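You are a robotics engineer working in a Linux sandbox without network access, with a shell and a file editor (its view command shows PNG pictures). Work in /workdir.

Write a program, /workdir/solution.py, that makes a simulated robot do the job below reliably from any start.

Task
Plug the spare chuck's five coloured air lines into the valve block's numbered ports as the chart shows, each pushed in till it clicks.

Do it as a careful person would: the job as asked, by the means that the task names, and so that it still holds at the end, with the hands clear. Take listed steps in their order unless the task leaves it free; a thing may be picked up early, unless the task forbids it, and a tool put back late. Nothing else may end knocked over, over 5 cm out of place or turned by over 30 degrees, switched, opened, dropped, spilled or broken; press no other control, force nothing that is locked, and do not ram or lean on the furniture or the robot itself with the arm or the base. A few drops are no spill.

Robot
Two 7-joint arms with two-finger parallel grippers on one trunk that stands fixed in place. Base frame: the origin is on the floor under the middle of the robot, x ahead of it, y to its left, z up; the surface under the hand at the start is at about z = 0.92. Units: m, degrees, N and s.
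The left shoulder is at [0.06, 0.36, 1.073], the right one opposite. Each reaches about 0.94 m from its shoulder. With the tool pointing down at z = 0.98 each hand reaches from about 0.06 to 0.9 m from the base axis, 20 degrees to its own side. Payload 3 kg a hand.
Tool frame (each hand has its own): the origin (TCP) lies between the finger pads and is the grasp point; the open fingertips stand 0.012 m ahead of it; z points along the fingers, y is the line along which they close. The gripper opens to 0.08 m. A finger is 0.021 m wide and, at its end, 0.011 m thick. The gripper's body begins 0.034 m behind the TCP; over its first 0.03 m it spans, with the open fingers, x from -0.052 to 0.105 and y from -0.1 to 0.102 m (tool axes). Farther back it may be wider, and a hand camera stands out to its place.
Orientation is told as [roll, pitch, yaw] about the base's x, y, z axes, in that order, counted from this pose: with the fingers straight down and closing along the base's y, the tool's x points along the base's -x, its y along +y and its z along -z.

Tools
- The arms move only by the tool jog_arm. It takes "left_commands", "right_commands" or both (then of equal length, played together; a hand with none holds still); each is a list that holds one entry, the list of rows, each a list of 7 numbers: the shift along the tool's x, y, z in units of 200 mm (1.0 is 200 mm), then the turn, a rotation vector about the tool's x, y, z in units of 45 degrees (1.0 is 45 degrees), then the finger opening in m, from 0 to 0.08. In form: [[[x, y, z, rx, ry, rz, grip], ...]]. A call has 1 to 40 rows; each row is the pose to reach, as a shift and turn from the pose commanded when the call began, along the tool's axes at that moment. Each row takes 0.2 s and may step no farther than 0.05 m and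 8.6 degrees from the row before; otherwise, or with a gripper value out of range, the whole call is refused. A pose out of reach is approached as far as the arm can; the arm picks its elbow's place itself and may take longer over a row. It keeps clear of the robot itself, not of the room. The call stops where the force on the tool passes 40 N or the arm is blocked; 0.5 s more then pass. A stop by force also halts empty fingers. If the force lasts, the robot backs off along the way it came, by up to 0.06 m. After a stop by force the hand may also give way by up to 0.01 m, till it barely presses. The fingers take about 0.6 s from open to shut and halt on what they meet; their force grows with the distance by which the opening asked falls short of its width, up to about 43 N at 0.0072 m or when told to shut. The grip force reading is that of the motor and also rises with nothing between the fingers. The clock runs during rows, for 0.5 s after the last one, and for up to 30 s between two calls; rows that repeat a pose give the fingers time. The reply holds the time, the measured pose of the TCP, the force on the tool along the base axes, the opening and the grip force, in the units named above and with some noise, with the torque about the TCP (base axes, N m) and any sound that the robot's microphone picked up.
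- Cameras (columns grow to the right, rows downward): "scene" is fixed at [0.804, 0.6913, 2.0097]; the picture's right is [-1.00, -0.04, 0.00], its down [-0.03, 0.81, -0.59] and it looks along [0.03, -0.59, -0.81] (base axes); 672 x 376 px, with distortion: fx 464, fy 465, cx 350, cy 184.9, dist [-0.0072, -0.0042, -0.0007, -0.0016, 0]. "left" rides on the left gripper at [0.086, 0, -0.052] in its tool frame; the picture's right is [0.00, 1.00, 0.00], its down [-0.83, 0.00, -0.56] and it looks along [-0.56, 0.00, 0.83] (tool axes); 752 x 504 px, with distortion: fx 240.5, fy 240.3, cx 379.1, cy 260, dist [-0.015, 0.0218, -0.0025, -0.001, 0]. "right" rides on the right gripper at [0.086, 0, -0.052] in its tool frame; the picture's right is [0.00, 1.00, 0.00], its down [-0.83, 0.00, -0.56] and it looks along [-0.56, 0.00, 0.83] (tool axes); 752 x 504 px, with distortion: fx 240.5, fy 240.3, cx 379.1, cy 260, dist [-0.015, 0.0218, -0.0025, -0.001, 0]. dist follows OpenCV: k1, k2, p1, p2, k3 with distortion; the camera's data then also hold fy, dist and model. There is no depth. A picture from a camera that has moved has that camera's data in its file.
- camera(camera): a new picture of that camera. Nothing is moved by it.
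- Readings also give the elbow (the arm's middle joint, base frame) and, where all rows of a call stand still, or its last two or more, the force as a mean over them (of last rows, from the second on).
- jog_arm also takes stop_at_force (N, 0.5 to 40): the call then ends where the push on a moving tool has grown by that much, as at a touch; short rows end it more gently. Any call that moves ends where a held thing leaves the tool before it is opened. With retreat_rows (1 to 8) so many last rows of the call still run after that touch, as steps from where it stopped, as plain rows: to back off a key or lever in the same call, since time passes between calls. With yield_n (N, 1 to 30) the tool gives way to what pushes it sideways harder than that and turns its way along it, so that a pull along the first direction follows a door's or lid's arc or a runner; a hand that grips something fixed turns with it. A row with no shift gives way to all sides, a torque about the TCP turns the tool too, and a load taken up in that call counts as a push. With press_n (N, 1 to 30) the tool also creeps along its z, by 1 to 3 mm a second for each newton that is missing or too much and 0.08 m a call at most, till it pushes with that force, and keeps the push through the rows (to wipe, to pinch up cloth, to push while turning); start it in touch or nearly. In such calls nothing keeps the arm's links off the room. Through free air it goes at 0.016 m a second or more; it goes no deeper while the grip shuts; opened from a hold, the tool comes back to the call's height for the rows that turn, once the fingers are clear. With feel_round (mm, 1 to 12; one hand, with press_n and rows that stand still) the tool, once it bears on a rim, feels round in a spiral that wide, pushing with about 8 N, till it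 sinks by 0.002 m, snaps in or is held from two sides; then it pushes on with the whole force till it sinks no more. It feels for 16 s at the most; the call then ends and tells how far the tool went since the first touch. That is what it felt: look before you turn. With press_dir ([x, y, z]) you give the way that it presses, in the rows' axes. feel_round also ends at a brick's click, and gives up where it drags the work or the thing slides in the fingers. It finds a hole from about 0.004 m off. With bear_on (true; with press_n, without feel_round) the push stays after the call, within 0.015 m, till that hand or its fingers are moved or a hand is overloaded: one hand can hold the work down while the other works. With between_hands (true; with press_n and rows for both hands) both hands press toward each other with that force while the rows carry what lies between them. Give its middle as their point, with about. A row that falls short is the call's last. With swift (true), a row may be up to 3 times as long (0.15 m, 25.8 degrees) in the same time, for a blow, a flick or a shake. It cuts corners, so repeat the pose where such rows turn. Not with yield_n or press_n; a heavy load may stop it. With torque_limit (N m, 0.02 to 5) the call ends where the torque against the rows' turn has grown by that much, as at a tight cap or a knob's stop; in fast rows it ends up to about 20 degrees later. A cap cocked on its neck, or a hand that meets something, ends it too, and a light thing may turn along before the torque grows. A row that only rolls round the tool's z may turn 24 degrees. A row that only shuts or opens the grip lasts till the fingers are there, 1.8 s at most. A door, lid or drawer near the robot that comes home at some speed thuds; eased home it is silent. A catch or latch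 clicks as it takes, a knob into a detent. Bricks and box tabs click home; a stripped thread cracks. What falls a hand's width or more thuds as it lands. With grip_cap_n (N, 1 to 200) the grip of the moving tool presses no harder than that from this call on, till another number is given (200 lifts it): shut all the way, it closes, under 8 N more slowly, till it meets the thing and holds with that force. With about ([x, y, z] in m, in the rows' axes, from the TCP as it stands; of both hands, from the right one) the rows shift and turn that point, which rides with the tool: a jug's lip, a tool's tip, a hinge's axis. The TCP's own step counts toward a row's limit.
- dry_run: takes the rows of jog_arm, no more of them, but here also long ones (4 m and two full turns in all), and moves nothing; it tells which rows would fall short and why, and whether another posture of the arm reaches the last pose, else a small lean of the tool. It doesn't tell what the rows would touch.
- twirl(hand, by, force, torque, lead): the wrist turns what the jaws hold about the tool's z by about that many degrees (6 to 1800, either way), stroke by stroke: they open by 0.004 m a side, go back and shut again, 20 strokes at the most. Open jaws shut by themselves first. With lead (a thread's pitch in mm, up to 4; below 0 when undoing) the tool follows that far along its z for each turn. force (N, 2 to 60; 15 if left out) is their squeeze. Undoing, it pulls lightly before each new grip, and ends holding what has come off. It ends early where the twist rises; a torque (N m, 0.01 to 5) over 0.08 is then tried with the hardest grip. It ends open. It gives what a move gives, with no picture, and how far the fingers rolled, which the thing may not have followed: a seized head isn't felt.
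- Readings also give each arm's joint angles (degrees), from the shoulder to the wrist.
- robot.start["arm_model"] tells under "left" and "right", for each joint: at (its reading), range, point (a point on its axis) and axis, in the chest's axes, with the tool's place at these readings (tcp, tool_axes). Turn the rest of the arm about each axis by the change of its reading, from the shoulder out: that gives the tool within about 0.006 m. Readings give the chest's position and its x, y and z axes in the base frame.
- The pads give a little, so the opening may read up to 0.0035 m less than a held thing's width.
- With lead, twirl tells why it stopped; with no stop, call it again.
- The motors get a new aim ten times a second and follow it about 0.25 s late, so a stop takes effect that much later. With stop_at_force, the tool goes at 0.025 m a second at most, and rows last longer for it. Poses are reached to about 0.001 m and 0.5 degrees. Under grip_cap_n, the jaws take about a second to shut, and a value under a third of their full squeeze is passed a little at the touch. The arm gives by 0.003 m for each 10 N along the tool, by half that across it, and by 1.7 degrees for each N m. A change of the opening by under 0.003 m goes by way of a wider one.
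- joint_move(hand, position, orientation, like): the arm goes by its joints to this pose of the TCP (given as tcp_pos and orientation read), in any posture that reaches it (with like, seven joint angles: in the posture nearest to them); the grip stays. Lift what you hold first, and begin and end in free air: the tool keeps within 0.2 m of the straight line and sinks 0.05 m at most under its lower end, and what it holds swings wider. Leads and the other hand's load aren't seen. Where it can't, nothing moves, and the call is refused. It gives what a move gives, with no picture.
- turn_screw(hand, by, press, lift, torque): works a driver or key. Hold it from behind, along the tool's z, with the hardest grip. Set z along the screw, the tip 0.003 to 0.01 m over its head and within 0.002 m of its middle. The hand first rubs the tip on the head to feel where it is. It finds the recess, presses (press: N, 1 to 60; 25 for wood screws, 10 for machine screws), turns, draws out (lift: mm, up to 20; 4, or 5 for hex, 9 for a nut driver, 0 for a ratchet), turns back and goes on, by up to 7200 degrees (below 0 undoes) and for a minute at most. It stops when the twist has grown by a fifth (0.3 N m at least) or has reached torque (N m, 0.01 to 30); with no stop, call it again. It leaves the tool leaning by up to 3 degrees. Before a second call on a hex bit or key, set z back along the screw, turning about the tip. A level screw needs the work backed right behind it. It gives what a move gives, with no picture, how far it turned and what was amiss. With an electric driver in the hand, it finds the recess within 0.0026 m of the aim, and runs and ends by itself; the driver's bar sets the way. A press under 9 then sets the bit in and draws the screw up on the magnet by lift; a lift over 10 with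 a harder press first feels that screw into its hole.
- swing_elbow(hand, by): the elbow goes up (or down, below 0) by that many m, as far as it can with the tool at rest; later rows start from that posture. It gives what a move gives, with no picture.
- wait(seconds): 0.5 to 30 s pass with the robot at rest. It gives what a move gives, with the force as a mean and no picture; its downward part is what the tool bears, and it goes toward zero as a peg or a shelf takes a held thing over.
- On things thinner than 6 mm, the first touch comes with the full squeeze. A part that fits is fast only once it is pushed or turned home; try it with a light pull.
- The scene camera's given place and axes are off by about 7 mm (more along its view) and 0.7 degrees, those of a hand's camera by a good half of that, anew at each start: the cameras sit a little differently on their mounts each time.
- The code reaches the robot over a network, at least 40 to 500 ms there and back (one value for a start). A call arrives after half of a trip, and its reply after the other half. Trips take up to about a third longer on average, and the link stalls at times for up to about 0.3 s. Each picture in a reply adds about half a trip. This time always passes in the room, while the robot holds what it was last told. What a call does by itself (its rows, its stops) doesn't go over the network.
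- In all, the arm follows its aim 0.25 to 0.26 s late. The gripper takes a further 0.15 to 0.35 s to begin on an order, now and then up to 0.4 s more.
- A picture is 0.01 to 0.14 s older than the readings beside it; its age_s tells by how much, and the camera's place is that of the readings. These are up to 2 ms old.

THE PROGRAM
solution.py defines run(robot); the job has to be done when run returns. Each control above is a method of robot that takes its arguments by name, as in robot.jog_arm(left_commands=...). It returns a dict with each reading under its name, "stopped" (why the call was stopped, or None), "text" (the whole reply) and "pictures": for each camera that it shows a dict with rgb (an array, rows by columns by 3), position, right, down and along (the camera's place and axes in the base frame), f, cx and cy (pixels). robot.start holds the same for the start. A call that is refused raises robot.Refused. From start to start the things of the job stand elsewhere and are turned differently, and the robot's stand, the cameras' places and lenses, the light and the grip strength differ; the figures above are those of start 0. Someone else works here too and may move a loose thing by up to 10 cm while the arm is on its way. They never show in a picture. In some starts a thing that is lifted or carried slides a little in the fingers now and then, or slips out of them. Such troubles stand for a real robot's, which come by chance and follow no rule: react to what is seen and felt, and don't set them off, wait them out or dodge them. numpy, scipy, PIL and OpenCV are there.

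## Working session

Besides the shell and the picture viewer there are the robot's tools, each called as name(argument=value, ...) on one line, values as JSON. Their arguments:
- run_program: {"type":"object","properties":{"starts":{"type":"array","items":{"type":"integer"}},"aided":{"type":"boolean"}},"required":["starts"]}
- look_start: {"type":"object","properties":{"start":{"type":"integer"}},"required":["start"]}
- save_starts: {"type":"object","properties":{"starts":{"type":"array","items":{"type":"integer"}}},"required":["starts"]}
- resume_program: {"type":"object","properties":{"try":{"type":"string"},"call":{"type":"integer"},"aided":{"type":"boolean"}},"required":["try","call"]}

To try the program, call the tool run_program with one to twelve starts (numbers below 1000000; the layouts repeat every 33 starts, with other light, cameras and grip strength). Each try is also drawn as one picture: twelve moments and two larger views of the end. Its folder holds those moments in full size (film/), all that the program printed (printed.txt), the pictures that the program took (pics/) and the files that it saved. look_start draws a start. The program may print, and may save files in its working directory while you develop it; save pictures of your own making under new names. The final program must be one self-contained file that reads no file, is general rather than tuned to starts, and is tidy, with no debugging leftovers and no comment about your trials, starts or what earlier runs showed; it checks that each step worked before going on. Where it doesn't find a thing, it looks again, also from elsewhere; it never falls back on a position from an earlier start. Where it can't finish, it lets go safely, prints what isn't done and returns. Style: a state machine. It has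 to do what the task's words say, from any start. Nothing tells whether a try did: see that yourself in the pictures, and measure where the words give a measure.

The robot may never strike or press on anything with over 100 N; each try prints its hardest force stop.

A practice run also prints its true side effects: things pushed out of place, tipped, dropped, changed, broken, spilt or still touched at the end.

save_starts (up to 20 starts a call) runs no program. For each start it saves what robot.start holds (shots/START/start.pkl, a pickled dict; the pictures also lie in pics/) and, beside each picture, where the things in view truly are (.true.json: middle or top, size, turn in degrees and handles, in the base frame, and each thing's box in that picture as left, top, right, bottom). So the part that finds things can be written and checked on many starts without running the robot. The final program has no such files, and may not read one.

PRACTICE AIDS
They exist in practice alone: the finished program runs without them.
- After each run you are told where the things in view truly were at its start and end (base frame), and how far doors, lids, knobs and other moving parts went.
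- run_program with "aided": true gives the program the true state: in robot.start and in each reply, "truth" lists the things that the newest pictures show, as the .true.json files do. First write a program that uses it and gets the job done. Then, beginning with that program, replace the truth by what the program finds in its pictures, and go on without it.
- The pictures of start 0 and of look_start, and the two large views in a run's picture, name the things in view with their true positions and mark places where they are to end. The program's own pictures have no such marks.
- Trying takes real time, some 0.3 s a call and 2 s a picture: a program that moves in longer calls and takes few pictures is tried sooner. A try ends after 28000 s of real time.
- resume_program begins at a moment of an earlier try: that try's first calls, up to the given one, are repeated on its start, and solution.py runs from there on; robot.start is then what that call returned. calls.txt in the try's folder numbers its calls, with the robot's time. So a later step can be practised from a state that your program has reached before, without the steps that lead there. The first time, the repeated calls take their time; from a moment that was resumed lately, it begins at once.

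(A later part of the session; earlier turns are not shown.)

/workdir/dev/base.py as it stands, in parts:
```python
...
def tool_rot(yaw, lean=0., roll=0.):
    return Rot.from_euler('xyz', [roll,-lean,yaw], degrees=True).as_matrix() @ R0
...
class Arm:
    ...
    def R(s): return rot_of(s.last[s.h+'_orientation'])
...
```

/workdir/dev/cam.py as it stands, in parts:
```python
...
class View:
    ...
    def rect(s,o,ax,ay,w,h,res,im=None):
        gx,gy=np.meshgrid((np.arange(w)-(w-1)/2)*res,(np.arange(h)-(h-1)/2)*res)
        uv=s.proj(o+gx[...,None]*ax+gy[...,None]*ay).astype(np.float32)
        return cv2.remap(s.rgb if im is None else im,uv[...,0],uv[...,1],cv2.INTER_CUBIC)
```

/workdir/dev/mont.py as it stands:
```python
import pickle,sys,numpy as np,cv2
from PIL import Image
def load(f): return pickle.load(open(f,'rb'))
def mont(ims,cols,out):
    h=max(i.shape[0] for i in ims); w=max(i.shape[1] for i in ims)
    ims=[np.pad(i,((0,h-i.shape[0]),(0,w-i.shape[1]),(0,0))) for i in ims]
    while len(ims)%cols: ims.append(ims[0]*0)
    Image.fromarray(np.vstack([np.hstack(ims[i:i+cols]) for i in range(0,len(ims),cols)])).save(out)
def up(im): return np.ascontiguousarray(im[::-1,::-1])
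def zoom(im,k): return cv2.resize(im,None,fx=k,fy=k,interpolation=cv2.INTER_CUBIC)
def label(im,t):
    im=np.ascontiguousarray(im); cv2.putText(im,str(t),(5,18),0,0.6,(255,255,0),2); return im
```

View /workdir/v/a.png

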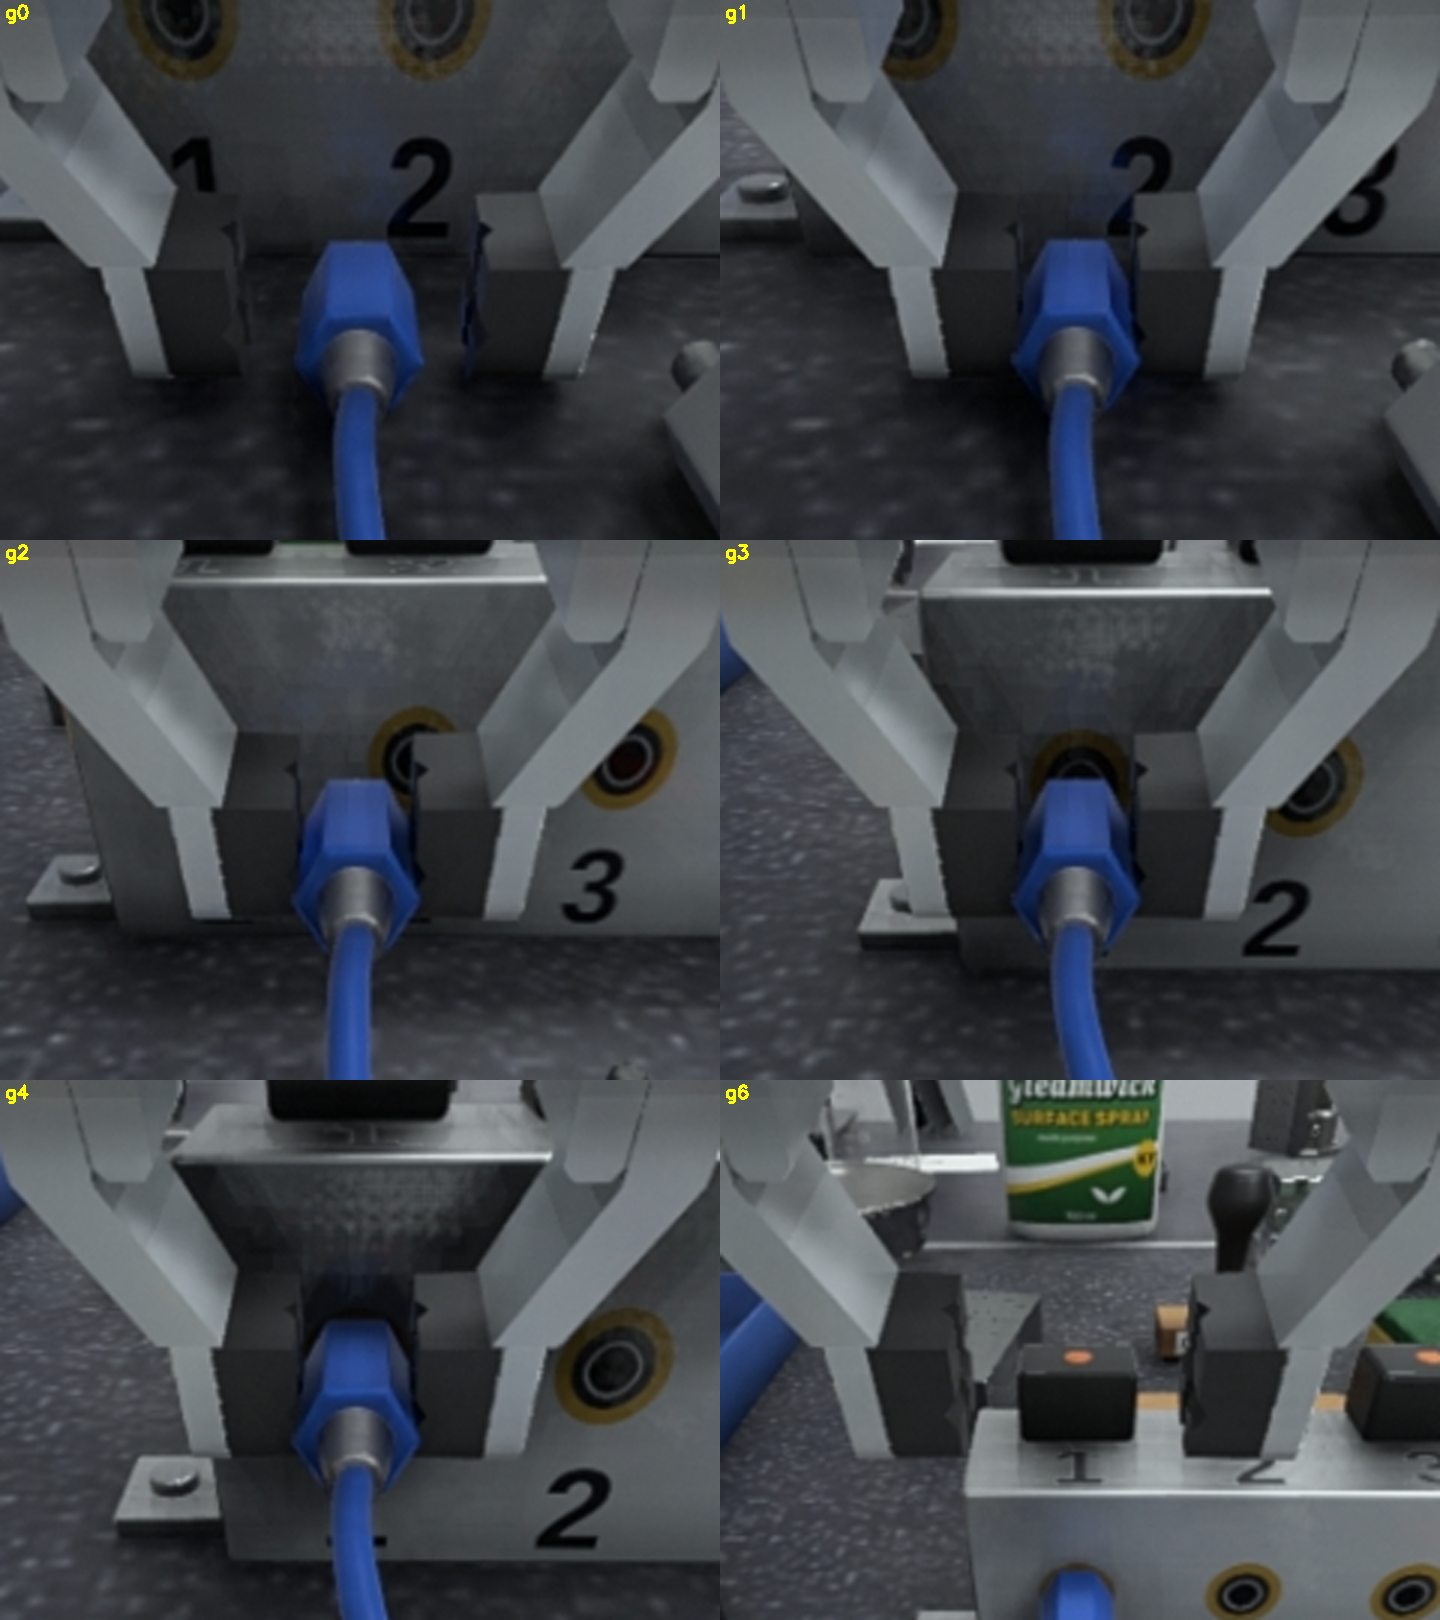

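View /workdir/v/b.png

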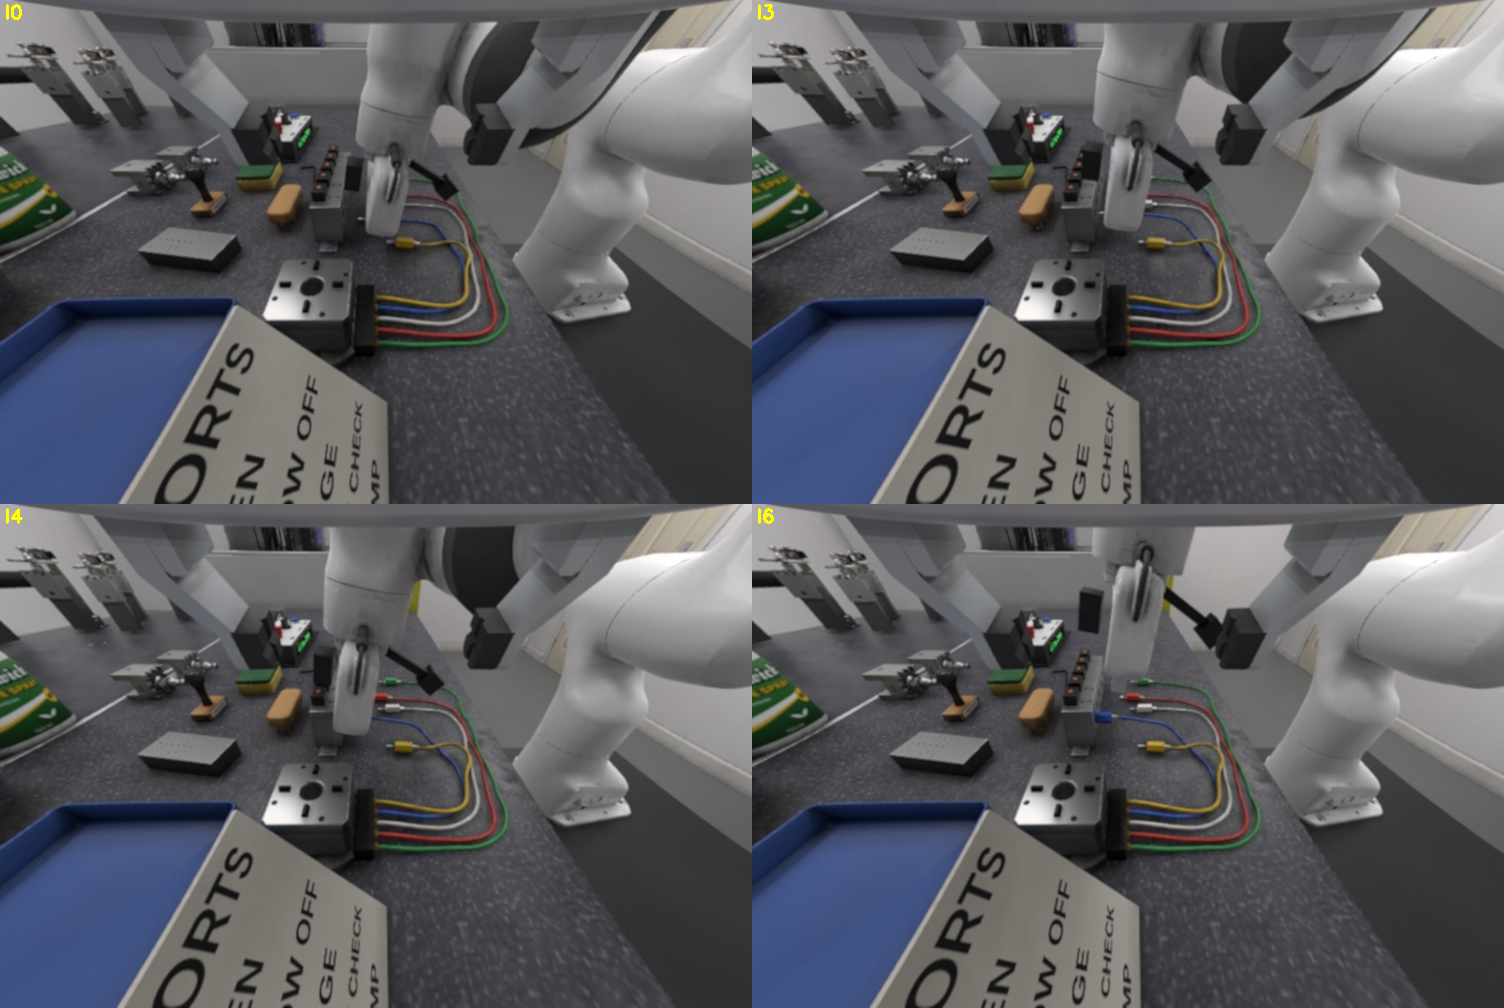

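```bash
cd /workdir; cat > dev/t4.py <<'EOF'
import sys,json; sys.path.insert(0,'dev')
from mont import *; from cam import *
np.set_printoptions(suppress=True,precision=3,linewidth=200)
X,Y,Z=np.eye(3)
def truth(s):
    th={}
    for c in ['scene','left','right']:
        for t in json.load(open(f'shots/{s}/pics/000_{c}.true.json'))['things']: th[t['name']]=t
    return th
COL=['yellow','blue','white','red','green']
if __name__=='__main__':
    ims=[]
    for s in range(33):
        d=load(f'shots/{s}/start.pkl'); T=truth(s)
        c=np.mean([T[k+' air plug']['centre'] for k in COL],0); yaw=0 if T['white air plug']['yaw']<-70 else np.pi/4
        f=np.array([np.cos(yaw),np.sin(yaw),0]); l=np.cross(Z,f)
        o=c+0.09*f; o[2]=0.997
        ims.append(label(np.vstack([View(d['pictures'][h]).rect(o,-l,-f,300,100,0.001) for h in ['left','right']]),s))
    mont(ims,5,'v/a.png')
EOF
python3 dev/t4.py
```

```text
(no output)
```

View /workdir/v/a.png

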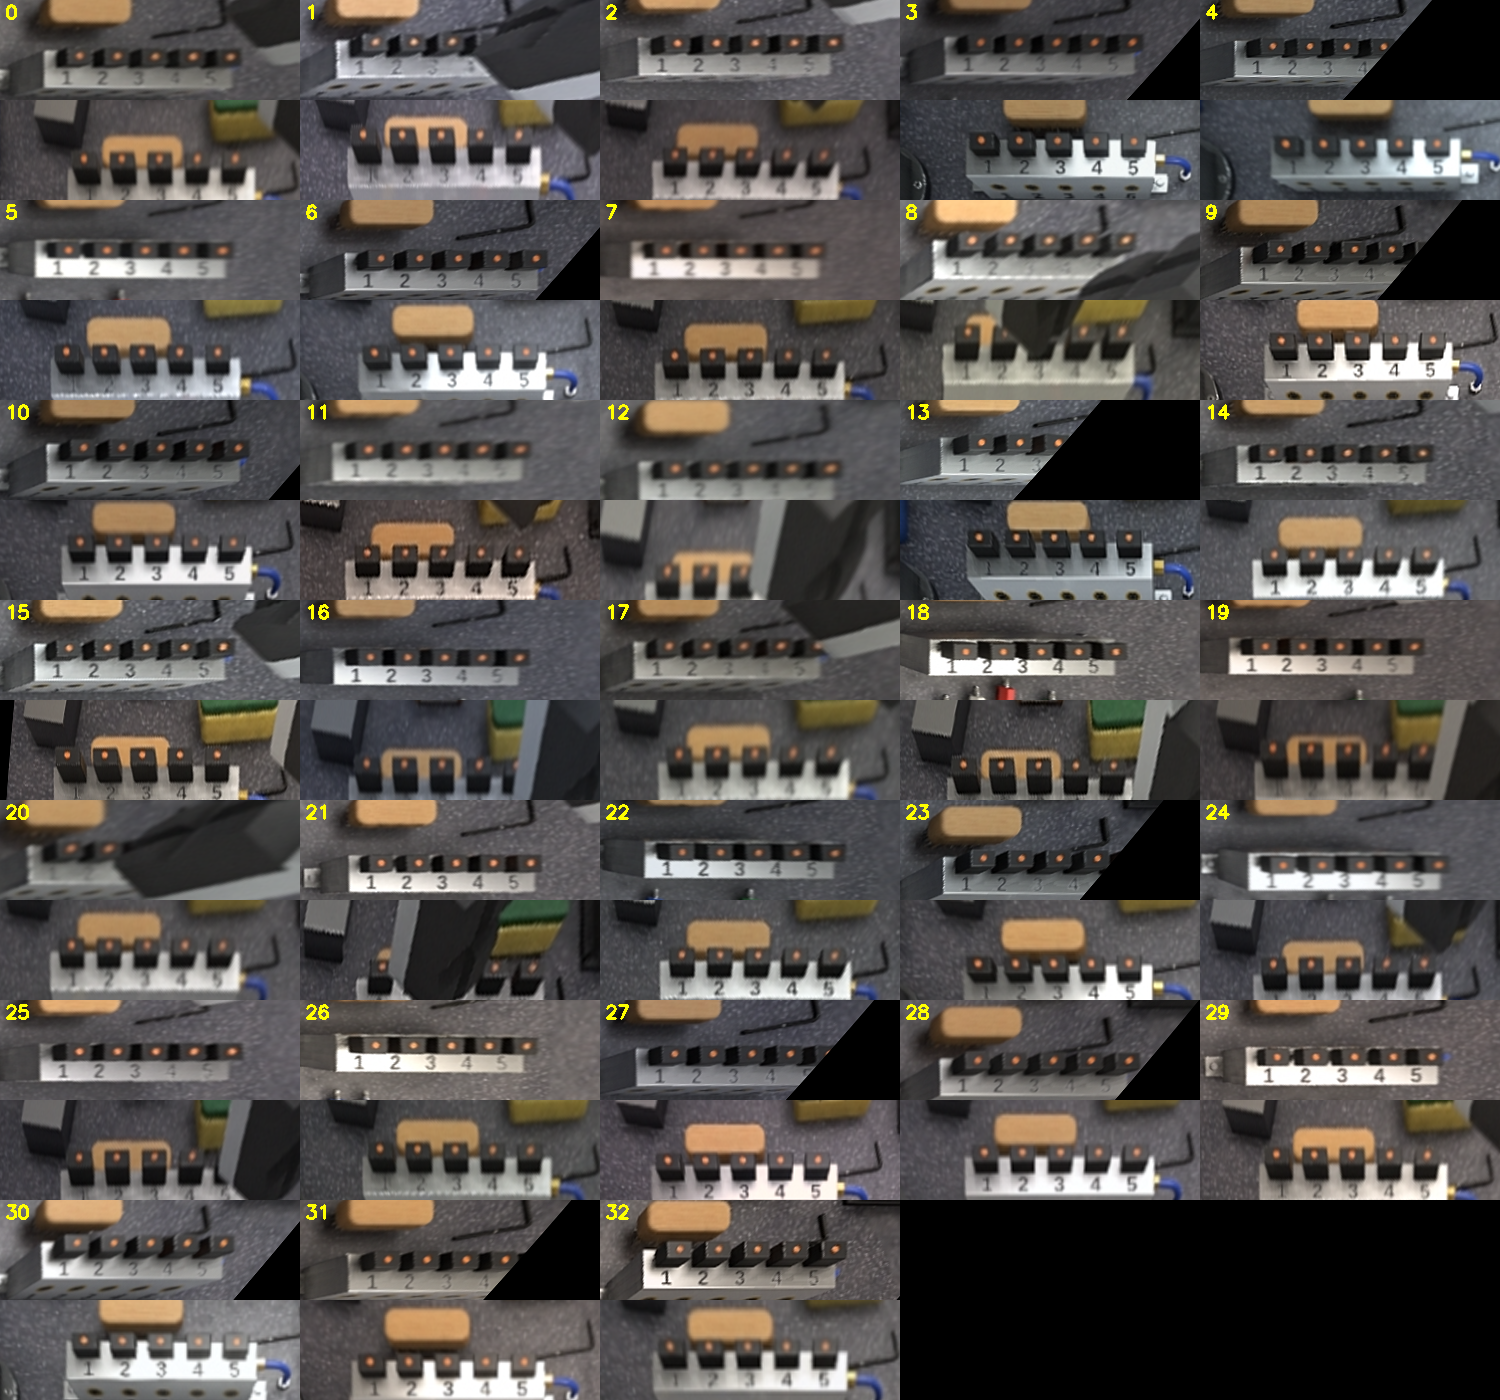

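```bash
cd /workdir; cat > dev/t5.py <<'EOF'
import sys,json,time; sys.path.insert(0,'dev')
from t4 import *
from scipy import ndimage as ndi
PITCH=0.038
def buttons(v):
    im=cv2.GaussianBlur(v.rgb.astype(np.float32),(0,0),0.7)
    o=im[...,0]-im[...,2]-np.abs(im[...,1]-0.6*im[...,2]-0.4*im[...,0])
    res=0.0015; n=760; org=np.array([0.6,-0.1,0.997])
    m=v.rect(org,X,Y,600,n,res,o)
    m=cv2.GaussianBlur(m,(0,0),1.0)
    gx,gy=np.meshgrid(np.arange(-5,6),np.arange(-5,6)); ring=(np.abs(np.hypot(gx,gy)-4.3)<0.6).astype(np.uint8)
    resp=m-cv2.dilate(m,ring)*0.5-cv2.filter2D(m,-1,ring/ring.sum())*0.5
    j,i=np.nonzero((resp==cv2.dilate(resp,np.ones((7,7),np.uint8)))&(resp>6))
    return org+np.outer((i-299.5)*res,X)+np.outer((j-(n-1)/2)*res,Y),resp[j,i]
def row(P,w):
    best=None
    for a in range(len(P)):
        for b in range(a):
            d=P[b]-P[a]; L=np.linalg.norm(d)
            if abs(L-4*PITCH)>0.008: continue
            q=P[a]+np.outer(np.arange(5)/4,d); D=np.linalg.norm(q[:,None]-P[None],axis=2)
            if D.min(1).max()>0.004: continue
            sc=w[D.argmin(1)].min()
            if best is None or sc>best[0]: best=(sc,P[D.argmin(1)].mean(0),d/L)
    return best
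if __name__=='__main__':
  out={}
  for s in range(33):
    d=load(f'shots/{s}/start.pkl'); T=truth(s); R=[]
    t=time.time()
    for h in ['left','right']:
        P,w=buttons(View(d['pictures'][h])); b=row(P,w)
        if b: R.append(b)
        print(s,h,len(P),None if b is None else (round(float(b[0])),b[1][:2],round(np.degrees(np.arctan2(b[2][1],b[2][0]))%180-90,1)),end=' | ')
    c=np.mean([b[1] for b in R],0); yaw=0 if T['white air plug']['yaw']<-70 else np.pi/4
    f=np.array([np.cos(yaw),np.sin(yaw),0]); r=np.cross(f,Z); o=c-0.029*f
    out[s]=(o,yaw)
    P=np.array([T[k+' air plug']['centre'] for k in COL])-o
    print('\n      lane',np.round(P@r/PITCH+3,2),'back',np.round(-P@f*1000),'chart',np.round((T['port chart']['centre']-o)@np.array([r,f]).T,3),round(T['port chart']['yaw']+90-np.degrees(yaw)),'brush',np.round((T.get('finished parts tray')['centre']-o)@np.array([r,f]).T,3))
  pickle.dump(out,open('dev/blocks.pkl','wb'))
EOF
python3 dev/t5.py
```

```text
0 left 94 (31, array([0.76 , 0.075]), np.float64(44.6)) | 0 right 123 (26, array([0.762, 0.07 ]), np.float64(45.0)) | 
      lane [0.7  1.59 2.9  3.9  4.94] back [45. 55. 55. 49. 65.] chart [-0.374 -0.12 ] 0 brush [-0.337  0.179]
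1 left 133 None | 1 right 116 (28, array([0.761, 0.088]), np.float64(45.0)) | 
      lane [1.17 2.23 3.22 4.2  5.38] back [64. 99. 79. 77. 64.] chart [-0.369 -0.093] 38 brush [-0.326  0.168]
2 left 161 (35, array([ 0.736, -0.036]), np.float64(45.4)) | 2 right 79 (9, array([ 0.723, -0.04 ]), np.float64(44.6)) | 
      lane [0.88 1.78 2.97 3.93 5.11] back [77. 66. 47. 49. 73.] chart [-0.404 -0.108] 17 brush [-0.343  0.18 ]
3 left 79 (50, array([ 0.493, -0.387]), np.float64(0.0)) | 3 right 132 (57, array([ 0.494, -0.388]), np.float64(-0.6)) | 
      lane [0.13 1.68 2.81 3.86 5.6 ] back [87. 43. 77. 59. 80.] chart [-0.406 -0.003] -2 brush [-0.337  0.176]
4 left 77 None | 4 right 111 (55, array([ 0.488, -0.441]), np.float64(0.0)) | 
      lane [-0.08  1.61  2.53  3.84  5.61] back [55. 66. 76. 66. 69.] chart [-0.393 -0.099] -26 brush [-0.341  0.181]
5 left 132 (48, array([0.73 , 0.038]), np.float64(44.6)) | 5 right 139 (30, array([0.726, 0.039]), np.float64(44.6)) | 
      lane [1.   2.   3.08 4.01 5.7 ] back [48. 66. 56. 43. 86.] chart [-0.407  0.022] 1 brush [-0.338  0.177]
6 left 103 (61, array([ 0.491, -0.392]), np.float64(0.0)) | 6 right 154 (55, array([ 0.497, -0.383]), np.float64(0.6)) | 
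      lane [-0.01  1.96  3.04  4.06  5.33] back [51. 45. 74. 50. 60.] chart [-0.395 -0.093] -16 brush [-0.338  0.175]
7 left 87 (31, array([ 0.757, -0.063]), np.float64(44.6)) | 7 right 97 (18, array([ 0.76 , -0.073]), np.float64(45.0)) | 
      lane [0.59 1.86 3.03 4.04 6.05] back [66. 74. 52. 49. 48.] chart [-0.386 -0.071] 21 brush [-0.335  0.18 ]
8 left 142 (31, array([0.76 , 0.144]), np.float64(45.4)) | 8 right 97 None | 
      lane [0.79 2.1  3.04 4.11 5.13] back [84. 70. 71. 53. 76.] chart [-0.396 -0.08 ] -7 brush [-0.336  0.18 ]
9 left 120 None | 9 right 163 (48, array([ 0.547, -0.435]), np.float64(0.6)) | 
      lane [0.66 1.79 2.69 3.84 5.08] back [71. 81. 57. 88. 55.] chart [-0.399 -0.005] 3 brush [-0.335  0.172]
10 left 118 (50, array([ 0.537, -0.391]), np.float64(-0.6)) | 10 right 127 (25, array([ 0.542, -0.387]), np.float64(0.0)) | 
      lane [0.6  1.55 2.49 3.68 5.49] back [56. 61. 69. 60. 85.] chart [-0.394  0.006] 2 brush [-0.339  0.179]
11 left 134 (30, array([0.766, 0.007]), np.float64(44.6)) | 11 right 104 (13, array([0.763, 0.006]), np.float64(44.6)) | 
      lane [0.77 2.01 3.07 4.12 5.81] back [45. 59. 82. 60. 52.] chart [-0.397 -0.02 ] -5 brush [-0.337  0.174]
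12 left 112 (30, array([ 0.767, -0.004]), np.float64(45.0)) | 12 right 95 None | 
      lane [0.75 1.91 2.8  3.77 5.37] back [45. 39. 41. 41. 46.] chart [-0.392 -0.038] 4 brush [-0.346  0.18 ]
13 left 106 None | 13 right 148 (38, array([ 0.541, -0.434]), np.float64(0.0)) | 
      lane [0.32 1.82 2.9  3.9  5.56] back [77. 81. 54. 80. 75.] chart [-0.4   -0.009] 0 brush [-0.334  0.178]
14 left 123 (29, array([0.721, 0.043]), np.float64(44.2)) | 14 right 114 (19, array([0.722, 0.04 ]), np.float64(45.0)) | 
      lane [0.46 1.87 3.27 4.25 5.24] back [59. 46. 58. 66. 58.] chart [-0.387 -0.045] -6 brush [-0.331  0.179]
15 left 150 (43, array([0.729, 0.037]), np.float64(45.4)) | 15 right 127 (50, array([0.72 , 0.034]), np.float64(45.4)) | 
      lane [0.9  2.09 3.   4.08 5.68] back [40. 72. 75. 67. 45.] chart [-0.406 -0.077] -2 brush [-0.337  0.182]
16 left 121 (36, array([ 0.725, -0.033]), np.float64(44.6)) | 16 right 108 (9, array([ 0.718, -0.034]), np.float64(44.6)) | 
      lane [0.65 2.12 3.12 4.04 5.95] back [52. 67. 40. 55. 38.] chart [-0.395 -0.05 ] -3 brush [-0.334  0.182]
17 left 92 (18, array([0.756, 0.084]), np.float64(44.6)) | 17 right 87 (16, array([0.76 , 0.071]), np.float64(45.4)) | 
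      lane [0.24 1.76 2.95 3.96 6.15] back [53. 61. 81. 54. 58.] chart [-0.381 -0.037] 6 brush [-0.331  0.178]
18 left 149 (60, array([ 0.727, -0.1  ]), np.float64(44.6)) | 18 right 128 (26, array([ 0.715, -0.108]), np.float64(45.0)) | 
      lane [1.08 2.18 3.18 4.15 5.75] back [72. 57. 46. 35. 53.] chart [-0.379 -0.069] -28 brush [-0.334  0.183]
19 left 125 (43, array([ 0.719, -0.028]), np.float64(44.6)) | 19 right 103 (19, array([ 0.724, -0.035]), np.float64(44.6)) | 
      lane [0.97 1.96 2.94 3.93 5.98] back [71. 66. 63. 77. 41.] chart [-0.388 -0.14 ] 12 brush [-0.332  0.181]
20 left 88 None | 20 right 95 (11, array([0.726, 0.108]), np.float64(44.6)) | 
      lane [1.07 2.   3.08 4.07 5.16] back [50. 74. 55. 66. 85.] chart [-0.399 -0.105] -17 brush [-0.338  0.179]
21 left 142 (45, array([ 0.757, -0.067]), np.float64(45.0)) | 21 right 79 None | 
      lane [0.51 1.57 2.62 3.86 5.59] back [48. 47. 39. 66. 41.] chart [-0.396  0.014] 9 brush [-0.333  0.181]
22 left 119 (36, array([ 0.761, -0.071]), np.float64(45.0)) | 22 right 103 (18, array([ 0.76 , -0.072]), np.float64(44.6)) | 
      lane [-0.03  1.89  3.04  4.01  4.96] back [72. 40. 72. 62. 39.] chart [-0.4   -0.002] -5 brush [-0.339  0.182]
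23 left 114 None | 23 right 108 (42, array([ 0.536, -0.435]), np.float64(0.0)) | 
      lane [0.26 1.55 3.07 4.02 5.62] back [45. 52. 50. 38. 53.] chart [-0.378 -0.09 ] -38 brush [-0.335  0.183]
24 left 121 (47, array([ 0.729, -0.038]), np.float64(45.4)) | 24 right 108 (15, array([ 0.721, -0.028]), np.float64(45.4)) | 
      lane [0.14 1.69 2.73 3.94 5.85] back [44. 46. 63. 39. 41.] chart [-0.379 -0.074] 5 brush [-0.336  0.18 ]
25 left 109 (46, array([0.73, 0.18]), np.float64(45.0)) | 25 right 107 None | 
      lane [0.17 1.64 2.74 4.02 5.74] back [44. 55. 71. 56. 72.] chart [-0.39  -0.036] -1 brush [-0.339  0.176]
26 left 150 (43, array([0.722, 0.111]), np.float64(44.6)) | 26 right 109 (22, array([0.722, 0.105]), np.float64(44.6)) | 
      lane [0.49 1.83 2.8  4.19 5.25] back [82. 48. 49. 70. 70.] chart [-0.392 -0.062] 25 brush [-0.334  0.183]
27 left 96 (22, array([ 0.49 , -0.442]), np.float64(0.6)) | 27 right 156 (31, array([ 0.484, -0.434]), np.float64(0.0)) | 
      lane [0.92 1.9  2.82 3.92 5.79] back [42. 53. 57. 56. 62.] chart [-0.39  -0.011] -4 brush [-0.338  0.182]
28 left 108 (59, array([ 0.533, -0.438]), np.float64(0.0)) | 28 right 115 (25, array([ 0.541, -0.445]), np.float64(0.0)) | 
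      lane [0.18 1.89 2.94 3.97 5.1 ] back [54. 51. 68. 52. 50.] chart [-0.403 -0.012] -18 brush [-0.341  0.182]
29 left 143 (53, array([0.728, 0.035]), np.float64(45.0)) | 29 right 129 (31, array([0.728, 0.039]), np.float64(44.6)) | 
      lane [0.79 1.73 2.8  3.91 5.34] back [72. 64. 45. 46. 48.] chart [-0.4    0.005] -7 brush [-0.339  0.178]
30 left 147 (57, array([ 0.542, -0.377]), np.float64(0.0)) | 30 right 132 (38, array([ 0.545, -0.386]), np.float64(-0.6)) | 
      lane [0.59 1.83 2.73 3.96 5.15] back [60. 84. 63. 81. 54.] chart [-0.374 -0.091] 8 brush [-0.331  0.176]
31 left 81 None | 31 right 154 (46, array([ 0.487, -0.431]), np.float64(0.0)) | 
      lane [0.32 2.27 3.22 4.24 5.32] back [43. 40. 46. 42. 78.] chart [-0.383 -0.049] 19 brush [-0.331  0.182]
32 left 180 (56, array([ 0.593, -0.396]), np.float64(0.0)) | 32 right 92 (10, array([ 0.596, -0.386]), np.float64(0.0)) | 
      lane [0.   1.97 3.03 3.97 5.66] back [59. 58. 57. 65. 79.] chart [-0.395 -0.01 ] 10 brush [-0.341  0.174]
```

```bash
cd /workdir; cat > dev/t6.py <<'EOF'
import sys,json,time; sys.path.insert(0,'dev')
from t4 import *
from base import tool_rot
B=pickle.load(open('dev/blocks.pkl','rb'))
def D(p,R,hand):
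    S=np.array([0.06,0.36 if hand=='l' else -0.36,1.073]); z=R[:,2]; W=p-0.207*z-S
    return np.hypot(np.linalg.norm(W-z*(W@z))-0.088,W@z)
for s in range(33):
    o,yaw=B[s]; T=truth(s); f=np.array([np.cos(yaw),np.sin(yaw),0]); r=np.cross(f,Z); o=o.copy(); o[2]=0.964
    pts=[o-0.01*f+k*0.076*r for k in(-1,1)]+[np.array(T[k+' air plug']['centre'])+0.008*Z-0.004*f for k in COL]
    print(s,round(np.degrees(yaw)),end=' ')
    for h in 'rl':
        for lean in (10,15,20):
            d=[D(p,tool_rot(np.degrees(yaw),lean),h) for p in pts]; print(h,lean,'%.3f-%.3f'%(min(d),max(d)),end=' | ')
    print()
EOF
python3 dev/t6.py
```

```text
0 45 r 10 0.607-0.691 | r 15 0.590-0.675 | r 20 0.575-0.660 | l 10 0.553-0.723 | l 15 0.548-0.718 | l 20 0.543-0.713 | 
1 45 r 10 0.577-0.698 | r 15 0.561-0.682 | r 20 0.546-0.667 | l 10 0.557-0.716 | l 15 0.552-0.710 | l 20 0.548-0.705 | 
2 45 r 10 0.495-0.623 | r 15 0.479-0.607 | r 20 0.464-0.592 | l 10 0.592-0.757 | l 15 0.590-0.754 | l 20 0.589-0.752 | 
3 0 r 10 0.207-0.297 | r 15 0.189-0.280 | r 20 0.172-0.263 | l 10 0.611-0.815 | l 15 0.604-0.808 | l 20 0.597-0.801 | 
4 0 r 10 0.210-0.310 | r 15 0.192-0.294 | r 20 0.175-0.278 | l 10 0.663-0.862 | l 15 0.656-0.855 | l 20 0.649-0.849 | 
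5 45 r 10 0.553-0.648 | r 15 0.537-0.632 | r 20 0.522-0.616 | l 10 0.552-0.722 | l 15 0.549-0.720 | l 20 0.545-0.718 | 
6 0 r 10 0.212-0.298 | r 15 0.194-0.280 | r 20 0.177-0.263 | l 10 0.622-0.815 | l 15 0.614-0.808 | l 20 0.606-0.801 | 
7 45 r 10 0.515-0.642 | r 15 0.499-0.627 | r 20 0.484-0.612 | l 10 0.623-0.830 | l 15 0.621-0.828 | l 20 0.620-0.827 | 
8 45 r 10 0.616-0.723 | r 15 0.599-0.707 | r 20 0.584-0.691 | l 10 0.511-0.690 | l 15 0.505-0.683 | l 20 0.500-0.677 | 
9 0 r 10 0.257-0.361 | r 15 0.239-0.344 | r 20 0.222-0.328 | l 10 0.701-0.880 | l 15 0.694-0.873 | l 20 0.686-0.865 | 
10 0 r 10 0.260-0.341 | r 15 0.243-0.323 | r 20 0.226-0.307 | l 10 0.663-0.836 | l 15 0.654-0.828 | l 20 0.646-0.820 | 
11 45 r 10 0.568-0.670 | r 15 0.553-0.654 | r 20 0.538-0.639 | l 10 0.592-0.779 | l 15 0.588-0.776 | l 20 0.585-0.774 | 
12 45 r 10 0.573-0.668 | r 15 0.557-0.652 | r 20 0.542-0.638 | l 10 0.599-0.771 | l 15 0.596-0.768 | l 20 0.593-0.766 | 
13 0 r 10 0.251-0.355 | r 15 0.233-0.338 | r 20 0.217-0.322 | l 10 0.684-0.876 | l 15 0.676-0.869 | l 20 0.669-0.862 | 
14 45 r 10 0.546-0.643 | r 15 0.529-0.627 | r 20 0.513-0.612 | l 10 0.523-0.705 | l 15 0.519-0.701 | l 20 0.516-0.697 | 
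15 45 r 10 0.544-0.644 | r 15 0.528-0.627 | r 20 0.513-0.612 | l 10 0.549-0.726 | l 15 0.545-0.723 | l 20 0.541-0.720 | 
16 45 r 10 0.512-0.616 | r 15 0.495-0.601 | r 20 0.480-0.586 | l 10 0.576-0.777 | l 15 0.574-0.775 | l 20 0.572-0.774 | 
17 45 r 10 0.593-0.691 | r 15 0.577-0.675 | r 20 0.562-0.660 | l 10 0.529-0.745 | l 15 0.523-0.741 | l 20 0.519-0.738 | 
18 45 r 10 0.466-0.597 | r 15 0.451-0.582 | r 20 0.436-0.568 | l 10 0.638-0.815 | l 15 0.638-0.814 | l 20 0.638-0.814 | 
19 45 r 10 0.498-0.617 | r 15 0.481-0.601 | r 20 0.466-0.586 | l 10 0.585-0.776 | l 15 0.583-0.774 | l 20 0.582-0.773 | 
20 45 r 10 0.583-0.677 | r 15 0.566-0.660 | r 20 0.551-0.645 | l 10 0.518-0.676 | l 15 0.512-0.670 | l 20 0.508-0.665 | 
21 45 r 10 0.530-0.641 | r 15 0.514-0.625 | r 20 0.499-0.611 | l 10 0.619-0.811 | l 15 0.617-0.810 | l 20 0.616-0.808 | 
22 45 r 10 0.502-0.643 | r 15 0.486-0.628 | r 20 0.471-0.613 | l 10 0.602-0.801 | l 15 0.601-0.799 | l 20 0.600-0.796 | 
23 0 r 10 0.274-0.351 | r 15 0.256-0.334 | r 20 0.240-0.318 | l 10 0.695-0.877 | l 15 0.687-0.870 | l 20 0.679-0.864 | 
24 45 r 10 0.518-0.619 | r 15 0.501-0.604 | r 20 0.486-0.589 | l 10 0.560-0.775 | l 15 0.557-0.773 | l 20 0.555-0.772 | 
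25 45 r 10 0.635-0.716 | r 15 0.619-0.699 | r 20 0.603-0.683 | l 10 0.462-0.649 | l 15 0.454-0.644 | l 20 0.447-0.640 | 
26 45 r 10 0.565-0.672 | r 15 0.548-0.656 | r 20 0.533-0.640 | l 10 0.484-0.672 | l 15 0.480-0.666 | l 20 0.475-0.661 | 
27 0 r 10 0.226-0.308 | r 15 0.208-0.291 | r 20 0.192-0.275 | l 10 0.700-0.866 | l 15 0.693-0.860 | l 20 0.686-0.855 | 
28 0 r 10 0.267-0.354 | r 15 0.250-0.337 | r 20 0.234-0.321 | l 10 0.694-0.882 | l 15 0.686-0.874 | l 20 0.678-0.867 | 
29 45 r 10 0.537-0.647 | r 15 0.520-0.631 | r 20 0.505-0.616 | l 10 0.541-0.715 | l 15 0.538-0.712 | l 20 0.535-0.709 | 
30 0 r 10 0.249-0.343 | r 15 0.232-0.325 | r 20 0.215-0.308 | l 10 0.655-0.831 | l 15 0.647-0.823 | l 20 0.639-0.815 | 
31 0 r 10 0.235-0.305 | r 15 0.218-0.288 | r 20 0.201-0.272 | l 10 0.672-0.852 | l 15 0.665-0.845 | l 20 0.658-0.839 | 
32 0 r 10 0.324-0.394 | r 15 0.307-0.376 | r 20 0.291-0.360 | l 10 0.671-0.863 | l 15 0.661-0.854 | l 20 0.652-0.846 | 
```

```bash
cd /workdir; cat > dev/core0.py <<'EOF'
import numpy as np
import cv2
from scipy.optimize import least_squares
from scipy.spatial.transform import Rotation as Rot

X, Y, Z = np.eye(3)
TOOL_DOWN = np.diag([-1.0, 1.0, -1.0])
PITCH = 0.038
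PORT_HEIGHT = 0.036
BENCH_Z = 0.92
BUTTON_HEIGHT = 0.077
BUTTON_SETBACK = 0.029

def unit(v): return v / np.linalg.norm(v)
def heading(yaw): return np.array([np.cos(np.radians(yaw)), np.sin(np.radians(yaw)), 0.0])
def tool_rot(yaw, lean=0.0, roll=0.0):
    return Rot.from_euler("xyz", [roll, -lean, yaw], degrees=True).as_matrix() @ TOOL_DOWN

class View:
    def __init__(self, pic, mount=np.zeros(6)):
        self.rgb = np.asarray(pic["rgb"], np.float32)
        self.K = np.array([[pic["f"], 0, pic["cx"]], [0, pic.get("fy", pic["f"]), pic["cy"]], [0, 0, 1.0]])
        self.dist = np.array(pic.get("dist", np.zeros(5)), float)
        self.given_pos = np.array(pic["position"], float)
        self.given_rot = Rot.from_matrix(np.array([pic["right"], pic["down"], pic["along"]]).T).as_matrix()
        self.correct(mount)
    def correct(self, mount):
        self.pos = self.given_pos + self.given_rot @ mount[:3]
        self.rot = self.given_rot @ Rot.from_rotvec(mount[3:]).as_matrix()
    def project(self, points):
        q = (np.asarray(points, float) - self.pos) @ self.rot
        depth = np.maximum(q[..., 2], 1e-3)
        x, y = np.clip(q[..., 0] / depth, -3, 3), np.clip(q[..., 1] / depth, -3, 3)
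        k1, k2, p1, p2, k3 = self.dist
        r2 = x * x + y * y
        gain = 1 + r2 * (k1 + r2 * (k2 + r2 * k3))
        u = x * gain + 2 * p1 * x * y + p2 * (r2 + 2 * x * x)
        v = y * gain + p1 * (r2 + 2 * y * y) + 2 * p2 * x * y
        return np.stack([u * self.K[0, 0] + self.K[0, 2], v * self.K[1, 1] + self.K[1, 2]], -1)
    def sample(self, points, image=None):
        uv = self.project(points).astype(np.float32)
        return cv2.remap(self.rgb if image is None else image, uv[..., 0], uv[..., 1], cv2.INTER_LINEAR)

def grid(centre, across, down, width, height, step):
    u = np.arange(-round(width / 2 / step), round(width / 2 / step) + 1) * step
    v = np.arange(-round(height / 2 / step), round(height / 2 / step) + 1) * step
    return centre + u[None, :, None] * across + v[:, None, None] * down

class Block:
    def __init__(self, middle, yaw):
        self.middle, self.yaw = np.array(middle, float), yaw
        self.ahead = heading(yaw)
        self.right = np.cross(self.ahead, Z)
        self.bench = self.middle[2] - PORT_HEIGHT
    def port(self, k): return self.middle + (k - 2) * PITCH * self.right
    def at(self, side, back, up): return self.middle + side * self.right - back * self.ahead + (up - PORT_HEIGHT) * Z
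    def local(self, p):
        d = p - self.middle
        return np.stack([d @ self.right, -d @ self.ahead, d[..., 2] + PORT_HEIGHT], -1)

def find_block(views):
    found = []
    for view in views:
        r, g, b = cv2.split(cv2.GaussianBlur(view.rgb, (0, 0), 0.7))
        points = grid(np.array([0.6, -0.1, BENCH_Z + BUTTON_HEIGHT]), X, Y, 0.9, 1.2, 0.0015)
        orange = cv2.GaussianBlur(view.sample(points, r - b - np.abs(g - 0.6 * b - 0.4 * r)), (0, 0), 1.0)
        ring = (np.abs(np.hypot(*np.mgrid[-5:6, -5:6]) - 4.3) < 0.6).astype(np.uint8)
        dot = orange - 0.5 * (cv2.dilate(orange, ring) + cv2.filter2D(orange, -1, ring / ring.sum()))
        peak = (dot == cv2.dilate(dot, np.ones((7, 7), np.uint8))) & (dot > 6)
        dots, strength = points[peak], dot[peak]
        apart = np.linalg.norm(dots[:, None] - dots[None], axis=2)
        for a, b in zip(*np.nonzero(np.triu(np.abs(apart - 4 * PITCH) < 0.008))):
            miss = np.linalg.norm(np.linspace(dots[a], dots[b], 5)[:, None] - dots[None], axis=2)
            if miss.min(1).max() < 0.004:
                row = miss.argmin(1)
                found.append((strength[row].min(), dots[row].mean(0), unit(np.cross(Z, dots[b] - dots[a]))))
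    if not found:
        return None
    _, centre, ahead = max(found, key=lambda f: f[0])
    ahead = ahead * np.sign(ahead @ centre)
    middle = centre - BUTTON_SETBACK * ahead + (PORT_HEIGHT - BUTTON_HEIGHT) * Z
    return Block(middle, np.degrees(np.arctan2(ahead[1], ahead[0])))

def ring_scores(view, block, centre, width, height, step):
    face = view.sample(grid(centre, block.right, -Z, width + 0.022, height + 0.022, step))
    radius = np.linalg.norm(grid(np.zeros(3), X, Y, 0.022, 0.022, step), axis=2)
    soften = lambda a: cv2.GaussianBlur(a.astype(np.float32), (0, 0), 0.0005 / step)
    brass = soften((radius > 0.006) & (radius < 0.0085))
    shade = soften(np.select([radius < 0.006, radius < 0.0085], [0.15, 0.7], 1.0))
    yellow = (face[..., 0] + face[..., 1]) / 2 - face[..., 2]
    return (cv2.matchTemplate(yellow, brass, cv2.TM_CCOEFF_NORMED)
            + cv2.matchTemplate(face[..., 1].copy(), shade, cv2.TM_CCOEFF_NORMED)) / 2

def peak_offset(score):
    j, i = np.unravel_index(score.argmax(), score.shape)
    if not (0 < j < score.shape[0] - 1 and 0 < i < score.shape[1] - 1):
        return None
    refine = lambda a, b, c: 0.5 * (a - c) / (a - 2 * b + c)
    return (i + refine(*score[j, i - 1:i + 2]) - (score.shape[1] - 1) / 2,
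            j + refine(*score[j - 1:j + 2, i]) - (score.shape[0] - 1) / 2)

def see_ports(view, block, slack):
    sights = []
    step = 0.00025
    for k in range(5):
        score = ring_scores(view, block, block.port(k), 2 * slack, 2 * slack, step)
        offset = peak_offset(score)
        if offset is not None and score.max() > 0.8:
            sights.append((view, k, view.project(block.port(k) + step * (offset[0] * block.right - offset[1] * Z))))
    return sights

def fit_block(sights, block, mount):
    views = list({id(s[0]): s[0] for s in sights}.values())
    def misfit(x):
        trial = Block(x[6:9], np.degrees(x[9]))
        for view in views:
            view.correct(x[:6])
        pixels = [(view.project(trial.port(k)) - uv) / 0.2 for view, k, uv in sights]
        return np.concatenate(pixels + [x[:3] / 0.004, x[3:6] / 0.008, [(trial.bench - BENCH_Z) / 0.01]])
    fit = least_squares(misfit, np.r_[mount, block.middle, np.radians(block.yaw)], x_scale=0.001, loss="soft_l1", f_scale=2)
    misfit(fit.x)
    spread = np.sqrt(np.diag(np.linalg.inv(fit.jac.T @ fit.jac)))
    return Block(fit.x[6:9], np.degrees(fit.x[9])), fit.x[:6], spread, 0.2 * np.sqrt(np.mean(fit.fun[:-7] ** 2))

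class Hand:
    def __init__(self, robot, side):
        self.robot, self.side, self.reply = robot, side, robot.start
        self.opening = min(0.08, self.read("finger_gap"))
        self.mount = np.zeros(6)
        self.aim = self.pose()
        self.shoulder = np.array(robot.start["arm_model"][side]["point"][0]) + robot.start["chest position"]
    def read(self, name): return self.reply[f"{self.side}_{name}"]
    def pose(self):
        return np.array(self.read("tcp_pos")), Rot.from_euler("xyz", self.read("orientation"), degrees=True).as_matrix() @ TOOL_DOWN
    def force(self): return np.array(self.read("wrist_force"))
    def stretch(self, pos, rot):
        wrist = pos - 0.207 * rot[:, 2] - self.shoulder
        along = wrist @ rot[:, 2]
        return np.hypot(np.linalg.norm(wrist - along * rot[:, 2]) - 0.088, along)
    def move(self, *path, opening=None, step=0.04, rest=0, **options):
        if opening is not None: self.opening = opening
        origin, axes = self.aim
        pos, rot = self.aim
        rows = []
        for to_pos, to_rot in path or [self.aim]:
            turn = Rot.from_matrix(rot.T @ to_rot).as_rotvec()
            count = int(max(np.linalg.norm(to_pos - pos) / step, np.degrees(np.linalg.norm(turn)) / 8)) + 1
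            for t in np.arange(1, count + 1) / count:
                shift = axes.T @ (pos + t * (to_pos - pos) - origin)
                spin = Rot.from_matrix(axes.T @ rot) * Rot.from_rotvec(t * turn)
                rows.append([*map(float, shift / 0.2), *map(float, spin.as_rotvec(degrees=True) / 45), float(self.opening)])
            pos, rot = to_pos, to_rot
        self.reply = self.robot.jog_arm(**{f"{self.side}_commands": [rows + rows[-1:] * rest]}, **options)
        self.aim = (pos, rot)
        if self.reply["stopped"]:
            self.aim = self.pose()
        return not self.reply["stopped"]
    def look(self):
        return View(self.robot.camera(camera=self.side)["pictures"][self.side], self.mount)
EOF
cat > dev/hook.py <<'EOF'


# ---- dev hook
import pickle as _pk
np.set_printoptions(suppress=True,precision=4,linewidth=220)
_LOG=open('log.txt','w')
def LOG(*a): print(*a,file=_LOG,flush=True)
class Spy:
    def __init__(s,r):
        s.r=r; s.start=r.start; s.Refused=r.Refused; s.n=0; s.truth={}; s.last=dict(r.start); s.rec=[]; s.note(r.start)
    def note(s,rep):
        for t in rep.get('truth',[]):
            old=s.truth.get(t['name'])
            if old and 'line' not in t['name'] and (np.linalg.norm(np.subtract(old['centre'],t['centre']))>0.0025):
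                LOG('      moved',t['name'],old['centre'],'->',t['centre'],t.get('yaw'),t.get('tilt'))
            s.truth[t['name']]=t
    def __getattr__(s,name):
        def call(**kw):
            rep=getattr(s.r,name)(**kw); s.n+=1
            if name=='camera':
                LOG(f'#{s.n} camera',kw['camera'])
                s.rec.append(dict(n=s.n,cam=kw['camera'],truth=rep.get('truth'),last={k:v for k,v in s.last.items() if k not in('pictures','truth','arm_model','text')}))
                _pk.dump(s.rec,open('rec.pkl','wb'))
            elif name=='dry_run': LOG(f'#{s.n} dry',rep['text'])
            else:
                s.last=rep
                h='left' if 'left_commands' in kw or kw.get('hand')=='left' else 'right'
                extra=[l for l in rep['text'].split('\n') if not l.startswith(('t:','left_','right_','chest','right joints','left joints'))]
                LOG(f'#{s.n} t{rep["t"]}',name[:4],h[0],rep[h+'_tcp_pos'],rep[h+'_orientation'],'F',rep[h+'_wrist_force'],'gap',rep[h+'_finger_gap'],rep[h+'_finger_force'],'j4',rep[h+'_joint angles'][3],extra or '',{k:v for k,v in kw.items() if 'commands' not in k} or '')
            s.note(rep)
            return rep
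        return call
_run=run
def run(robot):
    global SPY
    SPY=Spy(robot)
    _run(SPY)
EOF
cat > dev/e4.py <<'EOF'

def run(robot):
    a=Hand(robot,'right'); b=Hand(robot,'left')
    block=find_block([View(robot.start['pictures'][h]) for h in ('left','right')])
    p=block.at(-0.39,0.22,0.27)
    b.move((p,tool_rot(block.yaw,5))); b.look()
    b.move((np.array([0.38,0.42,1.3]),tool_rot(0)))
    mid=(a.stretch(block.at(0,0.05,0.1),tool_rot(block.yaw,10)))
    L=15 if mid>0.45 else 5
    sights=[]
    a.move((block.at(0,0.075,0.25),tool_rot(block.yaw,L)))
    for i,(side,back,up,yaw,lean,roll) in enumerate([(0,.075,.125,0,L,0),(0.02,.07,.10,25,L,0),(-0.02,.07,.10,-25,L,0),(0,.065,.11,0,L,18),(0,.065,.11,0,L,-18),(0,.07,.11,0,L-20,0)]):
        a.move((block.at(side,back,up),tool_rot(block.yaw+yaw,lean,roll)),rest=1)
        v=a.look(); s=see_ports(v,block,0.015 if i<2 else 0.005); sights+=s
        block,a.mount,spread,rms=fit_block(sights,block,a.mount)
        LOG('cal',len(s),block.middle,round(block.yaw,2),a.mount*1000,spread[6:]*1000,round(rms,2))
    def T(c): return robot.truth[c+' air plug']
    def inhand(c,tag):
        a.look(); t=T(c); p,R=a.pose(); ax=tool_rot(block.yaw)
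        LOG('   ',tag,c,np.round(ax.T@(np.array(t['centre'])-p)*1000,1),t['yaw']+90-block.yaw,t['tilt'],t['foot_top_z'])
    for c,k in [('blue',0),('yellow',1),('red',4),('white',3),('green',2)]:
      for attempt in range(3):
        for _ in range(2):
            t=T(c); yaw=t['yaw']+90; f=heading(yaw); g=np.array(t['centre'])-0.0045*f+0.008*Z
            leans=[l for l in sorted(range(0,24,2),key=lambda l:abs(l-12)) if all(0.222<a.stretch(q,tool_rot(y,l))<0.70 for q,y in[(g,yaw),(block.port(k)-0.012*block.ahead,block.yaw)])]
            lean=leans[0]; R=tool_rot(yaw,lean)
            a.move((np.array([*g[:2],block.bench+0.075])-0.01*f,R),opening=0.024,rest=1); a.look()
            if np.linalg.norm(np.subtract(t['centre'],T(c)['centre']))<0.002: break
        a.move((g+0.02*Z,R),(g,R),step=0.015,stop_at_force=6,rest=1); a.look()
        a.move(opening=0.0); inhand(c,'grasp')
        a.move((g+0.029*Z,R),step=0.015,rest=1); inhand(c,'lift')
        R=tool_rot(block.yaw,lean); end=block.port(k)-0.0145*block.ahead+0.008*Z
        a.move((end-0.028*block.ahead,R),step=0.015,rest=1); inhand(c,'carry')
        if a.read('finger_gap')<0.008: continue
        a.move((end+0.007*block.ahead,R),step=0.004,stop_at_force=24,rest=1)
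        snap='snap' in a.reply['text']
        inhand(c,'push')
        p=a.pose()[0]
        a.move(rest=2)
        a.move((a.aim[0]-0.003*block.ahead,R),rest=2)
        a.move(opening=0.024)
        a.move((a.aim[0]+0.04*Z-0.005*block.ahead,R))
        LOG('RESULT',c,snap)
        break
    a.move((block.at(0,0.075,0.125),tool_rot(block.yaw,L)),opening=0.08); a.look()
EOF
cat dev/core0.py dev/e4.py dev/hook.py > solution.py
```

```text
(no output)
```

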